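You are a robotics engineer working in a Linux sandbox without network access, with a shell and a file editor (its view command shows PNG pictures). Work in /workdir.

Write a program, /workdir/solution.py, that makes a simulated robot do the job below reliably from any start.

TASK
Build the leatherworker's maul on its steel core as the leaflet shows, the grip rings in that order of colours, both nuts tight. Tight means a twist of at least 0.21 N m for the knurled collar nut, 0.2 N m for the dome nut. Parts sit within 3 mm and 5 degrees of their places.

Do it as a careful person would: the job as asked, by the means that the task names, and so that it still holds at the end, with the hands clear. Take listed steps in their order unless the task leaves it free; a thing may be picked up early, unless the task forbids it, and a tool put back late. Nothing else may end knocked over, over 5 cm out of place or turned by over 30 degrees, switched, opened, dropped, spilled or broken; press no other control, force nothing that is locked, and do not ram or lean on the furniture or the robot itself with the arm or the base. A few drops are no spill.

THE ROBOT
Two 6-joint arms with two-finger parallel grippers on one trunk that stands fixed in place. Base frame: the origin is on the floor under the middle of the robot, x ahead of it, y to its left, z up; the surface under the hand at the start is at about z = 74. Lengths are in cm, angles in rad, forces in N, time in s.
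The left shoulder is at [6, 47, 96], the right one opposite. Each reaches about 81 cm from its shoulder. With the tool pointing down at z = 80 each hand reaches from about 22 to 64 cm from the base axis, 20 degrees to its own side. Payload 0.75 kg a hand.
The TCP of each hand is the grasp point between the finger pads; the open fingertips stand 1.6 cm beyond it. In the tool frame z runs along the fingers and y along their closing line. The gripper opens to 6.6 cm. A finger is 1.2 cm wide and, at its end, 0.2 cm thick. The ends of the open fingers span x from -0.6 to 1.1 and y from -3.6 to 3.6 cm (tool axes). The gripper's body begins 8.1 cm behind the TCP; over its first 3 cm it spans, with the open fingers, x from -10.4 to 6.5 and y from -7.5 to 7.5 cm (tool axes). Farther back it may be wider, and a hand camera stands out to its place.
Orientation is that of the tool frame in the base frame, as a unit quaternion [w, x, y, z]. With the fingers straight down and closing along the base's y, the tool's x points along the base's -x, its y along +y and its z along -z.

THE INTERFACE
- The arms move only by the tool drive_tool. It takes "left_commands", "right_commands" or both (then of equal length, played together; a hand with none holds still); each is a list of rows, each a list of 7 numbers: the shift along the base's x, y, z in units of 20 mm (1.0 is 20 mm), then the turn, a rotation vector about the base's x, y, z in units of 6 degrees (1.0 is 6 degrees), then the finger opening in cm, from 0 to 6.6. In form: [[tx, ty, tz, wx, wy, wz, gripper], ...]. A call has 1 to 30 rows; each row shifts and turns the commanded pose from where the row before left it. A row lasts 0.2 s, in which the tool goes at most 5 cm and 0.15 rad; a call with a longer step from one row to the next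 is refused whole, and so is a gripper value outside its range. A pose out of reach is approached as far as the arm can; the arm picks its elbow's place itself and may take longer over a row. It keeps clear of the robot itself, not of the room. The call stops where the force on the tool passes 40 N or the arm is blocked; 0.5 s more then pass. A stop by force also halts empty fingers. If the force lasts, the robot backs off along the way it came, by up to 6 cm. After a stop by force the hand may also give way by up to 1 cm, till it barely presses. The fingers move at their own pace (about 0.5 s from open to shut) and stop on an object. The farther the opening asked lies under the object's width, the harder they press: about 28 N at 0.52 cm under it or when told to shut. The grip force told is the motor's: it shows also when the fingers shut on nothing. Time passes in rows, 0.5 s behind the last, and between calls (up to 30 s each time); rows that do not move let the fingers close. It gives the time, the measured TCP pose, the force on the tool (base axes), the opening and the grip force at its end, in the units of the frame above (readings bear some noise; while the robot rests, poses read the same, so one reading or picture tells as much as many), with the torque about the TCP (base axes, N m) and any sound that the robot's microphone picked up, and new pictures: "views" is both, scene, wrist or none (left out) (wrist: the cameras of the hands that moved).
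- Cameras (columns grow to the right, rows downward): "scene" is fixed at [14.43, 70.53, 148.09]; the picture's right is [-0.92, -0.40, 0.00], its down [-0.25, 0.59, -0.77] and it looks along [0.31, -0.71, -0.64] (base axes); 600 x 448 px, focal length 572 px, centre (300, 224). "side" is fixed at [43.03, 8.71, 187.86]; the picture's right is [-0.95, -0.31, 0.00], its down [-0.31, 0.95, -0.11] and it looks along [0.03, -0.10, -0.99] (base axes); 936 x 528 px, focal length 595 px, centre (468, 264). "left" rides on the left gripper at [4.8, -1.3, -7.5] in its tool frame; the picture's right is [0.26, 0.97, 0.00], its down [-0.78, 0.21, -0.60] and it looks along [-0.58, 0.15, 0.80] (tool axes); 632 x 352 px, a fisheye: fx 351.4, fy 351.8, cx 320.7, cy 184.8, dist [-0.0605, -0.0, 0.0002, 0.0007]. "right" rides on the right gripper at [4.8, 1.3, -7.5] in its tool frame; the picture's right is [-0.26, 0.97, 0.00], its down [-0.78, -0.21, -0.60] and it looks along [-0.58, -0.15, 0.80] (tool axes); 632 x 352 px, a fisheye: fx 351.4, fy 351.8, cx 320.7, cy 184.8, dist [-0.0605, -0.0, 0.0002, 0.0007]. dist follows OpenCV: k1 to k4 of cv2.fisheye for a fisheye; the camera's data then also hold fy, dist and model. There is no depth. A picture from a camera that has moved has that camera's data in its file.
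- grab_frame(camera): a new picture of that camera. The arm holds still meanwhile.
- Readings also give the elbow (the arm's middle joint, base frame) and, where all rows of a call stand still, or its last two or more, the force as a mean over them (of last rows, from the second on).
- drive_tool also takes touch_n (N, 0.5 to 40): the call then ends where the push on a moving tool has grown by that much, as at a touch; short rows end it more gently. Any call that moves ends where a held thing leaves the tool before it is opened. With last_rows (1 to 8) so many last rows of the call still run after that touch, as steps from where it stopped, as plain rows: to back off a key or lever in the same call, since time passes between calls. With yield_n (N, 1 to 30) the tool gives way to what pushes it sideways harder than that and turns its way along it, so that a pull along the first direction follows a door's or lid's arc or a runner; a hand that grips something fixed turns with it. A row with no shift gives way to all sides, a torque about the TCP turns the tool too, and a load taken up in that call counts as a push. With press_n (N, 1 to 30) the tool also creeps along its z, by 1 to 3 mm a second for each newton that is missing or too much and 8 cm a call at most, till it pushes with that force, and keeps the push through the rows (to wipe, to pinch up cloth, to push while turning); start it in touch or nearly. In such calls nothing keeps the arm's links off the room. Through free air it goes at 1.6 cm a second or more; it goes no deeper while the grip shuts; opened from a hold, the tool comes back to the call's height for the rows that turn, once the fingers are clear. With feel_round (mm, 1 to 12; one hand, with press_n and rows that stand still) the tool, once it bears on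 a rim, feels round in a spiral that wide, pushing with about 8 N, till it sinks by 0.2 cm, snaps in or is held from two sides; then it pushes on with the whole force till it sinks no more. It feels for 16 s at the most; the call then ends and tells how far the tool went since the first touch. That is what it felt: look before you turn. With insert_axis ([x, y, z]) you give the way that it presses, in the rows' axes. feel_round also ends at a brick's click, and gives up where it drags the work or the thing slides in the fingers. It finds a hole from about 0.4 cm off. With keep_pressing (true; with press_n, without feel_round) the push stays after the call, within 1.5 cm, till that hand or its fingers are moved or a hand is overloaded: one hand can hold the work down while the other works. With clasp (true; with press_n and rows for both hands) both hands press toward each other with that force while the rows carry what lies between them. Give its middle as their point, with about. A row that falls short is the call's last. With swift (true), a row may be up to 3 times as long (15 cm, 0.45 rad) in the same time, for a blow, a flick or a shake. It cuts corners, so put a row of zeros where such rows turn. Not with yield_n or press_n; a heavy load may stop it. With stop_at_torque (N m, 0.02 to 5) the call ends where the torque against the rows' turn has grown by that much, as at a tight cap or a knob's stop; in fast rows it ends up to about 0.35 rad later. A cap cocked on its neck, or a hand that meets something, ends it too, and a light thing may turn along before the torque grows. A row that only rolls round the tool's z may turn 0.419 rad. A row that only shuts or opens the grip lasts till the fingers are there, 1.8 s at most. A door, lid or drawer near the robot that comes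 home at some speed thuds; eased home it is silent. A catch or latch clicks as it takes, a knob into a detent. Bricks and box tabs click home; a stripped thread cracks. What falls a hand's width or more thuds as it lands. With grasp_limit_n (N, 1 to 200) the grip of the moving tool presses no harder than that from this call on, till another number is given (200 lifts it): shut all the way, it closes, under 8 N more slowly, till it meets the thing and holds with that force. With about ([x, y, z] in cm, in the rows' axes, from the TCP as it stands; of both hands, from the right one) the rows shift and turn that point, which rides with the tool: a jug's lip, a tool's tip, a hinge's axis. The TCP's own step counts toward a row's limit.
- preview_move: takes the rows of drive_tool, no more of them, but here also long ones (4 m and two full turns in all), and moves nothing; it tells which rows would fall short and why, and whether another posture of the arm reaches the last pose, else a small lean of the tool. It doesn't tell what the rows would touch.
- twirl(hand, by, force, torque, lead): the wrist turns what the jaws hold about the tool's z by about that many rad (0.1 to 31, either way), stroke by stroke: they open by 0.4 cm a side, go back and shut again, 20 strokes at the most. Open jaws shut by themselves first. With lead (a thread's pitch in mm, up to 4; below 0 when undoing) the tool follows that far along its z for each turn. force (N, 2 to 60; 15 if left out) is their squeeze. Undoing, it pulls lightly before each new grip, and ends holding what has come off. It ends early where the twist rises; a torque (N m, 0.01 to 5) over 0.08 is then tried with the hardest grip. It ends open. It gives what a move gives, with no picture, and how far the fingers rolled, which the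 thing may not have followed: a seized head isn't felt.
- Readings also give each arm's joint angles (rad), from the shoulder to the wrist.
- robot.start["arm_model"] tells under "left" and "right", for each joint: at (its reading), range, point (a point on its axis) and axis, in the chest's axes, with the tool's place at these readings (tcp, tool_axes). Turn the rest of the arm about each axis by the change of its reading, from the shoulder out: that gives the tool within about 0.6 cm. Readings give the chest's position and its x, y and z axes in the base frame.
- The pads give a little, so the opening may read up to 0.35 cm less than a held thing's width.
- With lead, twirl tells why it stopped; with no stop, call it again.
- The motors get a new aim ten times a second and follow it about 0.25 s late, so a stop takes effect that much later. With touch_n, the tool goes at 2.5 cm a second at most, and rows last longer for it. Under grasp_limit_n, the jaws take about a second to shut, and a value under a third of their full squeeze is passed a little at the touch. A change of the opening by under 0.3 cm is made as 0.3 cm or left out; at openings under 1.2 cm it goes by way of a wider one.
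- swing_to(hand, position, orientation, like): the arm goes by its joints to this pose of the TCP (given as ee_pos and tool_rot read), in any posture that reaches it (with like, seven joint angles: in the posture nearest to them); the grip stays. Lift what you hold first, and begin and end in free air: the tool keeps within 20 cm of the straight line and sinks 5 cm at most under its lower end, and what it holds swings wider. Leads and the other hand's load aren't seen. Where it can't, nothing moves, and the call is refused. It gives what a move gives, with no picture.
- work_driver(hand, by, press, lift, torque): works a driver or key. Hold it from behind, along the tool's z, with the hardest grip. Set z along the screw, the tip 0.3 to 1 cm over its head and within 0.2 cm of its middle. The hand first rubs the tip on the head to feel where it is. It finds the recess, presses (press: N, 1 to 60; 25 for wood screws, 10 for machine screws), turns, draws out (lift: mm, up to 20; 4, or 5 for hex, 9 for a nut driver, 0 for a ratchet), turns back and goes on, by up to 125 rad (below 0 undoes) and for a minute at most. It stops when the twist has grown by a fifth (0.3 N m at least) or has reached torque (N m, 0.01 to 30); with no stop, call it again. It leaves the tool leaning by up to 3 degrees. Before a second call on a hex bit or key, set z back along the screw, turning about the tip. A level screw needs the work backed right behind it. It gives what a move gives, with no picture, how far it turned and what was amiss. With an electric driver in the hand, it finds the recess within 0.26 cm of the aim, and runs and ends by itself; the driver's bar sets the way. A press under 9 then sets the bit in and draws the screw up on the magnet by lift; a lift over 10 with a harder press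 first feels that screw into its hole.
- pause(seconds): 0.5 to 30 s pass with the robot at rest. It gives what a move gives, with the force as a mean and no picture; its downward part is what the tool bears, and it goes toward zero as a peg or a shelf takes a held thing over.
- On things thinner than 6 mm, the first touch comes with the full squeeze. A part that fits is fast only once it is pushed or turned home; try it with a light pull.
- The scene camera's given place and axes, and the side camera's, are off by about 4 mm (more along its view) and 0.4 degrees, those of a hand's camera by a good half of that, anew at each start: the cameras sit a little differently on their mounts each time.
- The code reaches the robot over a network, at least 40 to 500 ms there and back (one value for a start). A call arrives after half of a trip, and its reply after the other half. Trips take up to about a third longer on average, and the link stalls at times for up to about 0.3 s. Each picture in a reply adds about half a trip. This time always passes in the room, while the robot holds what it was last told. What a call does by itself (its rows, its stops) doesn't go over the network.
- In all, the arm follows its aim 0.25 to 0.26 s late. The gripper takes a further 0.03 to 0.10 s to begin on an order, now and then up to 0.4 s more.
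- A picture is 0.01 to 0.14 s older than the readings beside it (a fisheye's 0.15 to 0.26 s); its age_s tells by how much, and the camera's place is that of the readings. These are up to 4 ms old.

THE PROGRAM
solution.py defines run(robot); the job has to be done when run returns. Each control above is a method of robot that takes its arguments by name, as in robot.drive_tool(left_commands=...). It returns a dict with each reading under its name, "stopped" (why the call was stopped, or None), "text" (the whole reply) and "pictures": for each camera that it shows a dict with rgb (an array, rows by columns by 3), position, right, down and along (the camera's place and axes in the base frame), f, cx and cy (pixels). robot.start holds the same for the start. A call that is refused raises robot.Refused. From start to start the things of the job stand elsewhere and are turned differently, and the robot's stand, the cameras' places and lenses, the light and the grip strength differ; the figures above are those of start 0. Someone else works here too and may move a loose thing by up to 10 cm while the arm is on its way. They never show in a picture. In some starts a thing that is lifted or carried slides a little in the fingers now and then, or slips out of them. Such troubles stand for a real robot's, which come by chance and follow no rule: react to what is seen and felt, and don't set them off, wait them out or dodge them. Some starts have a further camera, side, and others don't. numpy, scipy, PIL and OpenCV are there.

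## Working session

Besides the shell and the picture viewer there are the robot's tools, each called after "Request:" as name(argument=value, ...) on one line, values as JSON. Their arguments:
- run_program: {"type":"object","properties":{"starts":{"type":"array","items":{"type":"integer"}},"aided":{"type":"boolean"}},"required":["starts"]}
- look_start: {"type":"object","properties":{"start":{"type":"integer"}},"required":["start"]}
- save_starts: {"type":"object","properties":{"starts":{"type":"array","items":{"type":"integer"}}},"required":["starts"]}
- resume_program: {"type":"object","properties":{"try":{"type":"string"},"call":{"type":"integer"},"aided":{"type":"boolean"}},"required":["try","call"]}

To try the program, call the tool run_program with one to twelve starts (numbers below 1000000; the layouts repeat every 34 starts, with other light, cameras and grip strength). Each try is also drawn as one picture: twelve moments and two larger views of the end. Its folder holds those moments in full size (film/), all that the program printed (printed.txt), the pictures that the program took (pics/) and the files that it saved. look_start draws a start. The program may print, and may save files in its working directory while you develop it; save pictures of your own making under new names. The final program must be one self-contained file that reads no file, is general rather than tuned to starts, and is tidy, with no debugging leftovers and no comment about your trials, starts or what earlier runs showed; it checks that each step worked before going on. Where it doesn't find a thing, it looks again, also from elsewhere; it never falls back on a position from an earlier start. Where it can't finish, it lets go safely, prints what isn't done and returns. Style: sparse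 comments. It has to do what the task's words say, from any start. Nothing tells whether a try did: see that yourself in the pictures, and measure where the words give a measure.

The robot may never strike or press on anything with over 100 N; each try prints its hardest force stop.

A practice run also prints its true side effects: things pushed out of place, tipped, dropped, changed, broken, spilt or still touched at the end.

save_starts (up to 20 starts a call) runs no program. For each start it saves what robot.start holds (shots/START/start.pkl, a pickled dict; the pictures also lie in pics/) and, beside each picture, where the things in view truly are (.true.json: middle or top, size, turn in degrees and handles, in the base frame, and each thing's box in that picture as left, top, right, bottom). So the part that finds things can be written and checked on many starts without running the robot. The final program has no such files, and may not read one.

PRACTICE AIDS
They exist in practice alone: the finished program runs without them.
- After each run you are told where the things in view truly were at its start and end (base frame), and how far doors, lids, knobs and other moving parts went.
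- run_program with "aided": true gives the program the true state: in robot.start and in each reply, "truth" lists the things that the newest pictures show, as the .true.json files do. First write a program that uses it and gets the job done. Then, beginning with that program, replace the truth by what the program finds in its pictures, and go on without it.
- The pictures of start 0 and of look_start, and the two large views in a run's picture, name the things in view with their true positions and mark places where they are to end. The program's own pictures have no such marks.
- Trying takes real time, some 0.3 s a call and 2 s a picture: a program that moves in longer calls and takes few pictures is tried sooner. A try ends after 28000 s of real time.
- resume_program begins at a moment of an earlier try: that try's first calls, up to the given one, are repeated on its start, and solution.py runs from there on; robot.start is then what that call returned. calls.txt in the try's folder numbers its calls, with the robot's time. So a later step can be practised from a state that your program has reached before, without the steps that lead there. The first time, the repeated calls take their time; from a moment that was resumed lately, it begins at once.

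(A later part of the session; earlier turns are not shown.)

```bash
cd /workdir; cat src/world.py
```

```text
BOARD_HALF = np.array([14.0, 38.0])
ROD, SHANK, FLANGE_TOP, SHANK_TOP, CORE_TOP = 0.4, 0.6, 1.0, 9.5, 21.6


def grid(x0, x1, y0, y1, z, step):
    x, y = np.meshgrid(np.arange(x0, x1, step), np.arange(y0, y1, step), indexing="ij")
    return np.dstack([x, y, np.full_like(x, z, float)])


def board_rim(step):
    """Points along the board's upper edge, anticlockwise, and the edge's direction there."""
    corners = np.c_[BOARD_HALF * [(1, 1), (-1, 1), (-1, -1), (1, -1), (1, 1)], np.zeros(5)]
    sides = [np.linspace(a, b, int(np.linalg.norm(b - a) / step) + 2)[1:-1] for a, b in zip(corners, corners[1:])]
    return np.vstack(sides), np.vstack([[unit(side[1] - side[0])] * len(side) for side in sides])


class World:
    """What the pictures tell: board, core and parts, fitted together with the errors of arms and cameras."""

    def __init__(self):
        self.views, self.parts, self.stack, self.seat = [], [], [], FLANGE_TOP
        self.board = self.core = self.leaflet = None

    def adjust(self, views=None, rounds=3):
        """Bundle adjustment over the survey. With views of its own, the mounts' errors stay as they are."""
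        slack = 1 if views is None else 0
        views = [v for v in views or self.views if v.sightings]
        if not views:
            return
        blocks = list(dict.fromkeys(b for v in views for b in (v.mount.calib, v.wobble, *v.sightings)))
        ends = np.cumsum([len(b.x) for b in blocks])
        slots = {b: np.arange(e - len(b.x), e) for b, e in zip(blocks, ends)}
        tie = np.concatenate([b.spread for b in blocks]) ** -2.0
        moves = []
        for v in views:
            R0, c0 = v.place(v.mount.calib.x)
            steps = [v.place(v.mount.calib.x + 1e-4 * e) for e in np.eye(len(v.mount.calib.x))]
            moves.append(slack * np.array([np.r_[c - c0, (R @ R0.T)[[2, 0, 1], [1, 2, 0]]] for R, c in steps]).T / 1e-4)
        for _ in range(rounds):
            H, g = np.diag(tie), tie * np.concatenate([b.guess - b.x for b in blocks])
            for v, move in zip(views, moves):
                for mark, (local, uv, n, sigma) in v.sightings.items():
                    P = mark.points(local)
                    miss, G = ((uv - v.cam.project(P)) * n).sum(1), slopes(v.cam, P, n)
                    own = -np.c_[G, np.cross(P - v.cam.c, G)]
                    J = np.c_[own @ move, own, G, np.cross(P - mark.x[:3], G)]
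                    w = sigma ** -2.0 / (1 + (miss / sigma / 2.5) ** 2)
                    k = np.r_[slots[v.mount.calib], slots[v.wobble], slots[mark]]
                    H[np.ix_(k, k)] += (J.T * w) @ J
                    g[k] += (J.T * w) @ miss
            step = np.linalg.solve(H, g)
            for b in blocks:
                if slack or all(b is not v.mount.calib for v in views):
                    b.x = b.x + step[slots[b]]
            for v in self.views if slack else views:
                v.update()

    def find_board(self):
        P = grid(10, 100, -80, 70, BOARD, 1.0)
        total, count = 0, 0.5
        for v in self.views:
            uv = v.cam.project(P)
            shown = v.shows(uv)
            total, count = total + (v.like("pale", uv) - v.like("mat", uv)) * shown, count + shown
        found = []
        for yaw in np.radians(np.arange(-45, 45, 3)):
            over = (abs(grid(-45, 46, -45, 46, 0, 1.0) @ rz(yaw))[..., :2] - BOARD_HALF).max(2)
            match = cv2.filter2D(total / count, -1, (over < 0) * 1.5 - (over < 4), borderType=cv2.BORDER_CONSTANT)
            found.append((match.max(), yaw, P.reshape(-1, 3)[match.argmax()]))
        score, yaw, middle = max(found, key=lambda f: f[0])
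        if score < 0.8 * BOARD_HALF.prod():
            raise Mishap("the board isn't found")
        self.board = Block([*middle, 0, 0, yaw], [5, 5, 0.005, 1e-4, 1e-4, 0.1])

    def off_board(self, P):
        """How far points lie beyond the board's edge; below zero on it."""
        return (abs((np.asarray(P) - self.board.x[:3]) @ rz(self.board.x[5]))[..., :2] - BOARD_HALF).max(-1)

    def swivel(self, arm):
        """A first guess of the wrist's errors: the offsets that lay the board best into its pictures."""
        rng = np.random.default_rng(0)
        clouds = []
        for v in [v for v in self.views if v.mount is arm]:
            uv = rng.uniform(0, 1, (1500, 2)) * v.size
            P = v.cam.on_level(uv, BOARD)
            keep = v.shows(uv) & (abs(self.off_board(P)) < 6) & (v.cam.ray(uv)[:, 2] < -0.3)
            clouds.append((v, v.cam.ray(uv[keep]) @ v.cam.R, (v.like("pale", uv) - v.like("mat", uv))[keep]))

        def match(x):
            total = 0
            for v, rays, pale in clouds:
                R, c = v.place(x)
                d = rays @ R.T
                total -= pale @ np.clip(self.off_board(c + d * (BOARD - c[2]) / d[:, 2:]), -1, 1)
            return total
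        for step in (0.04, 0.04, 0.02, 0.01):
            trials = [arm.calib.x + np.r_[0, 0, 0, step * (np.array(k) - 1), np.zeros(9)] for k in np.ndindex(3, 3, 3)]
            arm.calib.x = max(trials, key=match)
        for v in self.views:
            v.update()

    def sight_board(self, view, span, sigma=1.0):
        local, along = board_rim(1.5)
        along = along @ rz(self.board.x[5]).T
        P = self.board.points(local)
        uv, n = normals(view.cam, P, (along, np.cross(along, UP)))
        t = np.arange(-span - 1, span + 1.1, 0.5)
        line, m = uv[:, None] + t[:, None] * n[:, None], n[:, None]
        gate = view.like("pale", line - 2.5 * m) * view.like("pale", line - 5 * m) * (1 - view.like("pale", line + 2.5 * m))
        e = view.edge(line, m)
        off, at, real = crest(t, gate * np.minimum(e, 0.08), e)
        uv = uv + off[:, None] * n
        keep = real & (gate[at] > 0.5) & (e[at] > 0.02) & view.shows(uv) & view.inside(uv, 6)
        keep &= (view.cam.c[2] - BOARD > 0.25 * np.linalg.norm(P - view.cam.c, axis=1))
        view.sightings[self.board] = local[keep], uv[keep], n[keep], sigma * 1.5

    def calibrate(self, arms):
        self.find_board()
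        for arm in arms:
            self.swivel(arm)
        for span in (24, 14, 7, 3):
            for v in self.views:
                self.sight_board(v, span if v.mount in arms else span / 2 + 1, span / 6 + 0.3)
            self.adjust()

    def build_up(self, kinds):
        """Take these parts to be in their places on the core."""
        self.stack, self.seat = [], FLANGE_TOP
        for kind in kinds:
            self.stack.append(Fit(kind, self.core.points((self.seat + kind.half) * UP), rot(self.core.x[3:])[:, 2]))
            self.seat += 2 * kind.half

    def surface(self, P):
        return np.where(self.off_board(P) < 0, BOARD, MAT)

    def within(self, P):
        """How far points keep from the leaflet, the shelf over it, the walls and the robot's own stand."""
        x, y, z = np.transpose(P)
        leaflet = (self.leaflet + 0.45 * (z - MAT) - x) * 0.91
        shelf = np.maximum(self.leaflet - 4 - x, 110 - z)
        return np.min([leaflet, shelf, 58 - abs(y - self.board.x[1]) + 30 * (y > 0), np.maximum(x - 19, z - 86)], 0)

    def find_leaflet(self):
        """The leaflet's foot is the nearest long pale edge on the mat behind the board."""
        P = grid(self.board.x[0] + BOARD_HALF[0] + 2.5, 95, self.board.x[1] - 50, self.board.x[1] + 35, MAT, 0.25)
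        pale = self.overlay(self.views, P, lambda v, uv: v.like("pale", uv)) > 0.6
        rows = np.flatnonzero(pale.sum(1) > 40)
        if not len(rows):
            raise Mishap("the leaflet isn't found")
        self.leaflet = P[rows[0], 0, 0]

    def overlay(self, views, P, measure):
        """A measure laid from the pictures onto these points and averaged, near and steep views counting most."""
        total, count = 0, 1e-4
        for v in views:
            uv, d = v.cam.project(P), v.cam.c - P
            weight = v.shows(uv) * np.clip(d[..., 2] / (d * d).sum(-1) - 0.005, 0.001, 0.03)
            total, count = total + weight * measure(v, uv), count + weight
        return (total / count).astype(np.float32)

    def find_core(self):
        P = grid(20, 85, -65, 55, BOARD + 0.7, 0.25)
        wood = self.overlay(self.views, P, lambda v, uv: v.like("beige", uv)) * (self.off_board(P) < 0)
        r = np.linalg.norm(grid(-5, 5.1, -5, 5.1, 0, 0.25), axis=2)
        rim, rest = abs(r - 3.25) < 0.35, (r < 2.3) | (abs(r - 4.6) < 0.3)
        match = cv2.filter2D(wood, -1, rim / rim.sum() - rest / rest.sum())
        if match.max() < 0.2:
            raise Mishap("the core isn't found")
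        x, y, _ = P.reshape(-1, 3)[match.argmax()]
        self.core = Block([x, y, BOARD, 0, 0, 0], [1, 1, 0.02, 0.03, 0.03, 1e-4])
        for span in (0.6, 0.3, 0.15):
            for v in self.views:
                self.sight_core(v, span)
            self.adjust()

    def sight_core(self, view, span, low=1.5, high=CORE_TOP - 0.3):
        """The two edges of the bare core between these heights, within span cm of where it is thought to be."""
        cam = view.cam
        heights = np.arange(low, high, 0.25 if high - low > 8 else 0.1)
        heights = heights[abs(heights - SHANK_TOP + 0.5) > 1]
        axis = rot(self.core.x[3:])[:, 2]
        side = unit(np.cross(axis, self.core.x[:3] - cam.c))
        radii = np.where(heights < SHANK_TOP, SHANK, ROD)
        local = np.outer(heights, UP) + np.array([-1, 1])[:, None, None] * np.outer(radii, side @ rot(self.core.x[3:]))
        P = self.core.points(local)
        uv, n = normals(cam, P, (axis, side))
        keep = view.shows(uv).all(0) & (abs(cam.ray(uv) @ axis) < 0.93).all(0)
        view.sightings.pop(self.core, None)
        if keep.sum() < 6:
            return 0
        local, uv, n, P = local[:, keep], uv[:, keep], n[:, keep], P[:, keep]
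        scale = cam.f[0] / np.linalg.norm(P[0] - cam.c, axis=1)
        ends = np.arange(-span, span, 0.7 / scale.max())
        share = np.linspace(0, 1, keep.sum())
        lines = (ends[:, None, None] * share + ends[:, None] * (1 - share)).reshape(-1, len(share)) * scale
        e = view.edge(uv + lines[:, None, :, None] * n, n)
        uv = uv + lines[np.sqrt((e / (e + 0.04)).prod(1)).sum(1).argmax()][:, None] * n
        t = np.arange(-2, 2.1, 0.5)
        e = view.edge(uv[:, :, None] + t[:, None] * n[:, :, None], n[:, :, None]).reshape(-1, len(t))
        off, at, real = crest(t, e * np.exp(-t * t / 2), e)
        off = off.reshape(2, -1)
        good = (real & (e[at] > 0.02)).reshape(2, -1).all(0) & (abs(off[0] - off[1]) < 1.6)
        if good.sum() >= 4:
            uv = uv + off[..., None] * n
            view.sightings[self.core] = *(a[:, good].reshape(2 * good.sum(), -1) for a in (local, uv, n)), 1.8
        return good.mean()

    def views_of(self, P, views, count=6):
        def worth(v):
            d = v.cam.c - P
            about = v.cam.project(P + np.array([[0, 0, 0], [2, 0, 0], [-2, 0, 0], [0, 2, 0], [0, -2, 0]]))
            shown = v.shows(about)
            return shown.mean() ** 2 * (shown.sum() > 2) * v.cam.f[0] / (d @ d) * d[2] ** 0.5 * (d @ d) ** 0.25
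        ranked = sorted(((worth(v), k) for k, v in enumerate(views)), reverse=True)
        return [views[k] for w, k in ranked[:count] if w > 0]

    def candidates(self, views):
        """Places that stand out in a part's colour, by colour."""
        P = grid(22, 80, -62, 50, 0, 0.4)
        off = self.off_board(P)
        P[..., 2] = self.surface(P)

        def pale(v, uv):
            light, like = sample(v.light, uv), v.like("pale", uv)
            plain = ((like > 0.6) & (off < -0.4) & v.shows(uv)).astype(np.float32) + 1e-4
            for _ in range(2):
                usual = cv2.blur(light * plain, (35, 35)) / cv2.blur(plain, (35, 35))
                plain = plain / (1 + ((light - usual) / 0.08) ** 2)
            odd = np.clip(abs(light - usual) / 0.12 - 0.25, 0, 1)
            return like * np.where(off > 0.4, 1, odd * (off < -0.4))
        found = {}
        for colour in sorted({k.colour for k in KINDS.values()}):
            if colour == "pale":
                hull, size = self.overlay(views, P, pale), 3.5
            else:
                hull, size = self.overlay(views, P + 0.7 * UP, lambda v, uv: v.like(colour, uv)), 2.2
            hull[np.linalg.norm(P[..., :2] - self.core.x[:2], axis=2) < 4.3] = 0
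            peak = cv2.GaussianBlur(hull, (0, 0), size) - 0.8 * cv2.GaussianBlur(hull, (0, 0), 3 * size)
            tops = (peak > 0.1) & (peak >= cv2.dilate(peak, np.ones((9, 9))))
            found[colour] = P[tops][np.argsort(-peak[tops])[:16]]
        return found

    def rests(self, kind, P, unusual):
        """Middles and axes that a part at rest about here may have, with how sure its height and axis then are."""
        off, x, y = self.off_board(P), *P[:2]
        levels = [z for z, there in ((BOARD, off < 1.2), (MAT, off > kind.radius - 1.8)) if there]
        if unusual:
            turns = np.arange(0, 2 * np.pi if kind is DOME else np.pi, np.pi / 8)
            poses = [(z + kind.radius, rz(a)[0], 30, 0.05) for z in levels for a in turns]
        else:
            poses = [(z + kind.half, way, 100, 0.001) for z in levels for way in ((UP, -UP) if kind is DOME else (UP,))]
        if -1.2 < off < kind.radius + 1.5 and unusual == (kind is DOME):
            out = unit([self.off_board(P + d) - off for d in np.eye(3) * 0.01])
            poses += [(MAT + kind.radius * np.sin(a) + kind.half * np.cos(a), UP * np.cos(a) + out * np.sin(a), 3, 0.05)
                      for a in (0.3, 0.5, 0.75)]
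        return [(np.array([x, y, z]), axis, np.diag([0.3, 0.3, sure]), spread) for z, axis, sure, spread in poses]

    def examine(self, kind, P, views, unusual):
        reach = {HEAD: 3.3, PLATE: 1.5}.get(kind, 0.75)
        shifts = grid(-reach, reach + 0.01, -reach, reach + 0.01, 0, 0.15).reshape(-1, 3)
        tried = []
        for centre, axis, *ties in self.rests(kind, P, unusual):
            score = 0
            for v in views[:4]:
                Q, n, role = outline(v.cam, kind, centre, axis, 24)
                uv = v.cam.project(Q) + (v.cam.project(centre + shifts) - v.cam.project(centre))[:, None]
                score = score + evidence(v, kind, uv, n, role)[0].mean(1)
            tried.append((score.max(), centre + shifts[score.argmax()], axis, *ties))
        tried.sort(key=lambda t: -t[0])
        return [fit_part(views, kind, *t[1:], (4, 3, 2, 1.5)) for t in tried[:3] if t[0] > 0.7 * tried[0][0]]

    def identify(self, P, views, kinds):
        """Fits of these kinds about a place; a part counts as lying on its side only if that fits clearly better."""
        near = self.views_of(P, views)
        fits = [f for kind in kinds if near for f in self.examine(kind, P, near, False)]
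        best = max([f.score for f in fits], default=1)
        if best < 0.5:
            fits += [f for kind in kinds for f in self.examine(kind, P, near, True) if f.score > 1.15 * best]
        return fits

    def detect(self, views, kinds):
        """The best fit among these kinds at each place that stands out."""
        fits = [f for colour, places in self.candidates(views).items() for P in places
                for f in self.identify(P, views, [k for k in kinds if k.colour == colour])]
        if HEAD in kinds and not any(f.kind is HEAD and f.score > 0.4 for f in fits):
            everywhere = grid(25, self.leaflet, -58, 48, BOARD, 6.0).reshape(-1, 3)
            fits += [f for P in everywhere for f in self.identify(P, views, [HEAD])]
        best = []
        for f in sorted(fits, key=lambda f: -f.score):
            apart = all(np.linalg.norm(f.centre - g.centre) > 0.7 * (f.kind.radius + g.kind.radius) for g in best)
            if f.score > 0.1 and apart and self.within(f.centre) > 0.8:
                best.append(f)
        return best

    def take_stock(self, views, wanted):
        """The loose parts: of each kind as many of the best fits as are still to be put on."""
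        self.parts = []
        for fit in self.detect(views, list(dict.fromkeys(wanted))):
            if fit.score > 0.33 and sum(part.kind is fit.kind for part in self.parts) < wanted.count(fit.kind):
                self.parts.append(fit)
            log("  stock", fit in self.parts, fit.kind.name, fit.centre, fit.axis, fit.score)

    def refind(self, part, view):
        """A part that stands flat, from one close picture."""
        kind, axis, cam = part.kind, UP * np.sign(part.axis[2]), view.cam
        level = kind.half + (BOARD if self.off_board(part.centre) < 0.7 else MAT)
        start = cam.on_level(cam.project(slide(view, kind, np.r_[part.centre[:2], level], axis, 21)), level)
        fit = fit_part([view], kind, start, axis, np.diag([0.3, 0.3, 6]), 0.002)
        fit.centre = cam.on_level(cam.project(fit.centre), level)
        return fit
```

```bash
cd /workdir; cat src/vis.py
```

```text
def drum(radius, height, bevel):
    h = height / 2
    return [(radius - bevel, -h), (radius, bevel - h), (radius, h - bevel), (radius - bevel, h)]


class Kind:
    """A round part: its rims (radius, height over its middle), its bore and its colour."""

    def __init__(self, name, rims, bore, colour, pitch=None):
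        self.name, self.rims, self.bore, self.colour, self.pitch = name, np.array(rims), bore, colour, pitch
        self.radius, self.half = self.rims[:, 0].max(), self.rims[-1, 1]


DOME_RIMS = [(1.2, -1.05), (1.31, -0.94), (1.31, 0), (1.17, 0.45), (0.84, 0.8), (0.33, 1.0), (0.05, 1.05)]
KINDS = {k.name: k for k in [
    Kind("head", drum(2.8, 6.6, 0.16), 0.66, "pale"),
    Kind("plate", drum(2.3, 0.8, 0.07), 0.65, "pale"),
    Kind("collar nut", drum(1.63, 1.4, 0.13), 0.61, "brass", 0.175),
    Kind("black ring", drum(1.5, 1.1, 0.06), 0.46, "black"),
    Kind("brown ring", drum(1.6, 1.1, 0.06), 0.46, "brown"),
    Kind("beige ring", drum(1.7, 1.1, 0.06), 0.46, "beige"),
    Kind("red ring", drum(1.7, 1.1, 0.06), 0.46, "red"),
    Kind("pommel", drum(1.8, 0.9, 0.2), 0.45, "brass"),
    Kind("dome nut", DOME_RIMS, 0.46, "brass", 0.125)]}
HEAD, PLATE, COLLAR, DOME = (KINDS[name] for name in ("head", "plate", "collar nut", "dome nut"))
SILHOUETTE, BORE, FACE = range(3)

# log lightness, log red/green, log green/blue against the board's grey: middle and spread
COLOURS = {
    "pale": ([-0.15, 0.01, 0.03], [0.42, 0.06, 0.08]),
    "mat": ([-0.65, -0.17, 0.14], [0.35, 0.05, 0.07]),
    "black": ([-1.35, 0.04, 0.0], [0.33, 0.08, 0.09]),
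    "brown": ([-1.0, 0.35, 0.27], [0.3, 0.08, 0.1]),
    "beige": ([-0.35, 0.27, 0.45], [0.27, 0.06, 0.09]),
    "red": ([-0.95, 0.78, 0.08], [0.35, 0.16, 0.1]),
    "brass": ([-0.8, 0.26, 0.92], [0.45, 0.07, 0.2])}
WHITE = np.array([172.0, 165.0, 152.0])
MAT, BOARD = 74.0, 75.2
ANGLES = np.linspace(0, 2 * np.pi, 48, endpoint=False)


def sample(image, uv):
    flat = uv.reshape(-1, 2).astype(np.float32)
    n = len(flat)
    flat = np.pad(flat, ((0, -n % 256), (0, 0))).reshape(-1, 256, 2)
    out = cv2.remap(image, flat, None, cv2.INTER_LINEAR, borderMode=cv2.BORDER_REPLICATE)
    return out.reshape(-1, *image.shape[2:])[:n].reshape(uv.shape[:-1] + image.shape[2:])


def across(axis):
    u = unit(np.cross(axis, [1.0, 0, 0] if abs(axis[0]) < 0.8 else [0, 1.0, 0]))
    return u, np.cross(axis, u)


class Block:
    """Numbers that are fitted to the pictures, each tied to a guess by its spread."""

    def __init__(self, guess, spread):
        self.guess, self.spread = np.array(guess, float), np.array(spread, float)
        self.x = self.guess.copy()

    def points(self, local):
        return self.x[:3] + np.asarray(local, float) @ rot(self.x[3:]).T


class Stand:
    """The mount of a fixed camera."""

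    def __init__(self):
        self.calib, self.q, self.white = Block(np.zeros(6), [0.5] * 3 + [0.008] * 3), None, WHITE

    def camera(self, told, q, calib):
        return rot(calib[3:]) @ told.R, told.c + calib[:3]


def board_grey(rgb, area, white):
    """The board's colour in this picture: the middle of what looks nearly white within the area."""
    pixels = np.log(rgb[area] + 1.0)
    for _ in range(3):
        d = pixels - np.log(white)
        light, red, blue = d.mean(1), d[:, 0] - d[:, 1], d[:, 1] - d[:, 2]
        pale = (light / 0.55 + red / 0.18 > -1) & (light > -0.7) & (abs(red) < 0.14) & (abs(blue) < 0.16)
        if pale.sum() > 100:
            white = np.exp(np.median(pixels[pale], 0))
    return white


class View:
    """A picture with its colour classes and edges. Its mount, an arm or a Stand, tells where the camera truly was."""

    def __init__(self, pic, mount):
        self.rgb, self.mount, self.q = pic["rgb"], mount, mount.q
        self.told = Cam({key: value for key, value in pic.items() if key != "rgb"})
        self.wobble = Block(np.zeros(6), [0.02] * 3 + [0.001] * 3)
        self.sightings, self.size = {}, np.array(self.rgb.shape[1::-1])
        self.update()
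        uv = np.stack(np.meshgrid(np.arange(0, self.size[0], 4), np.arange(0, self.size[1], 4)), -1)
        P = self.cam.on_level(uv, BOARD)
        area = (self.cam.ray(uv)[..., 2] < -0.15) & (abs(P[..., 0] - 48) < 20) & (abs(P[..., 1] + 8) < 45)
        mount.white = board_grey(self.rgb[::4, ::4], area, mount.white)
        image = cv2.GaussianBlur(self.rgb.astype(np.float32), (0, 0), 0.7) / np.float32(mount.white)
        log = np.log(image + 0.01)
        self.light = log.mean(2)
        tone = np.dstack([self.light, log[..., 0] - log[..., 1], log[..., 1] - log[..., 2]])
        cost = {c: (((tone - np.float32(m)) / np.float32(s)) ** 2).sum(2) for c, (m, s) in COLOURS.items()}
        dim = tone - np.float32([-1.6, 0.25, 0.75])
        cost["brass"] = np.minimum(cost["brass"], 2 + ((dim / np.float32([0.4, 0.1, 0.25])) ** 2).sum(2))
        cost["black"] = np.where((self.light < -1.5) & (tone[..., 2] < 0.4), np.minimum(cost["black"], 3), cost["black"])
        odds = {c: 1 / (1 + v / 6) ** 4 for c, v in cost.items()}
        total = sum(odds.values()) + 0.002
        self.classes = {c: (255 * v / total).astype(np.uint8) for c, v in odds.items()}
        r, g, b = cv2.split(image)
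        mix = np.dstack([(r + g + b) / 3, (r - g) * 1.3, g - b])
        gx = cv2.Sobel(mix, cv2.CV_32F, 1, 0, scale=0.125)
        gy = cv2.Sobel(mix, cv2.CV_32F, 0, 1, scale=0.125)
        level = (cv2.blur(mix[..., 0], (5, 5)) + 0.15) ** 2
        self.tensor = np.dstack([(gx * gx).sum(2) / level, (gx * gy).sum(2) / level, (gy * gy).sum(2) / level])
        gross = cv2.morphologyEx((self.light < -1.15).astype(np.uint8), cv2.MORPH_OPEN, np.ones((3, 3)))
        gross &= self.classes["black"] + self.classes["pale"] > 100
        _, label = cv2.connectedComponents(gross)
        border = np.unique(np.r_[label[0], label[-1], label[:, 0], label[:, -1]])
        self.masked = cv2.dilate(np.isin(label, border[border > 0]).astype(np.uint8), np.ones((5, 5)))

    def place(self, calib):
        return self.mount.camera(self.told, self.q, calib)

    def update(self):
        R, c = self.place(self.mount.calib.x)
        self.cam = Cam(self.told.pic, rot(self.wobble.x[3:]) @ R, c + self.wobble.x[:3])

    def like(self, colour, uv):
        return sample(self.classes[colour], uv) / 255

    def inside(self, uv, margin=2):
        return ((uv >= margin) & (uv <= self.size - 1 - margin)).all(-1)

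    def shows(self, uv):
        return self.inside(uv) & (sample(self.masked, uv) == 0)

    def edge(self, uv, n):
        """Strength of an edge with normal n, less what runs across it."""
        t = sample(self.tensor, uv)
        along = t[..., 0] * n[..., 0] ** 2 + 2 * t[..., 1] * n[..., 0] * n[..., 1] + t[..., 2] * n[..., 1] ** 2
        return np.sqrt(np.maximum(along - 3 * (t[..., 0] + t[..., 2] - along), 0))


def normals(cam, P, outward):
    """Picture normals of lines through P, given as (along, outward) directions."""
    uv = cam.project(P)
    along, out = (cam.project(P + 0.05 * np.asarray(d)) - uv for d in outward)
    n = along[..., ::-1] * [1, -1]
    n /= np.maximum(np.linalg.norm(n, axis=-1, keepdims=True), 1e-9)
    return uv, n * np.where((n * out).sum(-1, keepdims=True) < 0, -1, 1)


def crest(t, rough, fine):
    """For each row the place of the crest of fine that lies by the best of rough, its index, and whether it is one."""
    rows = np.arange(len(rough))
    k = 1 + np.argmax(rough[:, 1:-1], 1)
    for _ in range(2):
        k = np.clip(k + np.sign(np.maximum(fine[rows, k + 1], fine[rows, k]) -
                                np.maximum(fine[rows, k - 1], fine[rows, k])).astype(int), 1, len(t) - 2)
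    a, b, c = fine[rows, k - 1], fine[rows, k], fine[rows, k + 1]
    off = t[k] + np.clip(0.5 * (a - c) / np.minimum(a - 2 * b + c, -1e-6), -1, 1) * (t[1] - t[0])
    return off, (rows, k), b >= np.maximum(a, c)


def slopes(cam, P, n):
    """How far each point moves along its picture normal for a shift in the room."""
    return (((cam.project(P + 0.01 * np.eye(3)[:, None]) - cam.project(P)) * n).sum(-1) / 0.01).T


def outline(cam, kind, centre, axis, count=56):
    """Points on a part's edges, their normals in the picture, and the edge that each belongs to.

    The side of a metal part mirrors the table and may vanish against it, so the near rim of its face counts too.
    """
    u, v = across(axis)
    circle = np.outer(np.cos(ANGLES), u) + np.outer(np.sin(ANGLES), v)
    P = (kind.rims[:, 0, None, None] * circle + kind.rims[:, 1, None, None] * axis).reshape(-1, 3) + centre
    sight = unit(centre - cam.c)
    d = P - cam.c
    flat = d @ np.array(across(sight)).T / np.maximum(d @ sight, 0.5)[:, None] * 1000
    hull = cv2.convexHull(flat.astype(np.float32), returnPoints=False)[:, 0]
    hull = np.r_[hull, hull[0]]
    s = np.r_[0, np.cumsum(np.linalg.norm(np.diff(flat[hull], axis=0), axis=1))]
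    at = np.linspace(0, s[-1], count, endpoint=False)
    loops = [(np.stack([np.interp(at, s, P[hull, i]) for i in range(3)], 1), slice(None), SILHOUETTE)]
    way = -np.sign(sight @ axis)
    face = centre + way * kind.half * axis
    facing = way * axis @ unit(cam.c - face)
    if facing > 0.15 and (way < 0 or kind is not DOME):
        loops.append((face + kind.bore * circle[::3], slice(None), BORE))
        if kind is PLATE or kind.colour == "brass":
            loops.append((face + kind.rims[0, 0] * circle[::2], circle[::2] @ sight < -0.25, FACE))
    found = []
    for loop, keep, role in loops:
        uv = cam.project(loop)
        n = (np.roll(uv, -1, 0) - np.roll(uv, 1, 0))[:, ::-1] * [1, -1]
        n *= np.sign(((uv - uv.mean(0)) * n).sum()) / np.maximum(np.linalg.norm(n, axis=1, keepdims=True), 1e-9)
        found.append((loop[keep], n[keep], np.full(len(loop), role)[keep]))
    return [np.concatenate(column) for column in zip(*found)]


def evidence(view, kind, uv, n, role):
    """How well each place looks like that stretch of the part's edges, from 0 to 1, and the edge's strength."""
    e = view.edge(uv, n)
    within, beyond = view.like(kind.colour, uv - 2 * n), view.like(kind.colour, uv + 2 * n)
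    darker = sample(view.light, uv + 1.5 * n) - sample(view.light, uv - 1.5 * n)
    if kind is PLATE:
        within = within + 0.7 * view.like("black", uv - 2 * n) + 0.5 * view.like("mat", uv - 2 * n)
        beyond, darker = beyond + 0.7 * view.like("black", uv + 2 * n), abs(darker)
    gate = within if kind.colour == "pale" else np.sqrt(within) * (1 - 0.85 * beyond * (role == SILHOUETTE))
    gate = np.where(role == BORE, np.clip(darker * 8, 0, 1) * np.sqrt(beyond), gate)
    return gate * e / (e + 0.025) * view.inside(uv), e, gate


def slide(view, kind, centre, axis, reach):
    """The middle, shifted across the line of sight by up to reach pixels, at which the outline fits best."""
    cam = view.cam
    P, n, role = outline(cam, kind, centre, axis, 40)
    steps = np.arange(-reach, reach + 0.1, 1.5)
    shifts = np.stack(np.meshgrid(steps, steps), -1).reshape(-1, 1, 2)
    score = evidence(view, kind, cam.project(P) + shifts, n, role)[0].mean(1)
    best = shifts[np.argmax(score * (1 - 0.15 * (shifts[:, 0] ** 2).sum(1) / reach ** 2)), 0]
    return cam.c + cam.ray(cam.project(centre) + best) * np.linalg.norm(centre - cam.c)


class Fit:
    """A part at its place, and how well the pictures bear it out."""

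    def __init__(self, kind, centre, axis, score=0.0):
        self.kind, self.centre, self.axis, self.score, self.sure = kind, centre, axis, score, False


def trace(view, kind, centre, axis, span):
    """Look for a part's edges within span pixels of its outline."""
    P, n, role = outline(view.cam, kind, centre, axis)
    uv = view.cam.project(P)
    t = np.linspace(-span - 0.5, span + 0.5, int(4 * span) + 3)
    good, e, gate = evidence(view, kind, uv[:, None] + t[:, None] * n[:, None], n[:, None], role[:, None])
    off, at, real = crest(t, e * np.sqrt(gate) * np.exp(-0.5 * (t / span) ** 2), e)
    shown = view.inside(uv) & ((role != SILHOUETTE) | view.shows(uv + (4 if kind.colour == "black" else 1) * n))
    return P, n, off, good[at] * real * shown, shown


def fit_part(views, kind, centre, axis, sure=None, axis_spread=0.1, reach=(5, 4, 3, 2, 2, 1.5), anchor=None):
    """Fit a part's middle and axis to the edges. sure is the 3 x 3 weight that ties the middle to the anchor."""
    anchor, first_axis = centre if anchor is None else anchor, axis
    tie = np.diag([0.3, 0.3, 0.3, 1 / axis_spread, 1 / axis_spread])
    if sure is not None:
        tie[:3, :3] = sure
    for span in reach:
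        traced = [trace(view, kind, centre, axis, span) for view in views]
        P, _, off, weight, shown = (np.concatenate(column) for column in zip(*traced))
        G = np.vstack([slopes(view.cam, t[0], t[1]) for view, t in zip(views, traced)])
        uv = np.array(across(axis))
        A = np.c_[G, np.cross(P - centre, G) @ uv.T]
        pull = tie @ np.r_[anchor - centre, uv @ np.cross(axis, first_axis)]
        x = np.zeros(5)
        for scale in (span, span / 2, max(span / 3, 0.5)):
            w = np.sqrt(weight) / (1 + ((off - A @ x) / scale / 1.5) ** 2)
            x = np.linalg.lstsq(np.vstack([A * w[:, None], tie]), np.r_[off * w, pull], rcond=None)[0]
        centre, axis = centre + x[:3], rot(x[3:] @ uv) @ axis
    share = np.concatenate([np.full(len(t[0]), 1 / len(t[0])) for t in traced])
    hits = weight * np.exp(-0.5 * ((off - A @ x) / 0.8) ** 2)
    return Fit(kind, centre, axis, share @ hits / max(share @ shown, 0.4))
```

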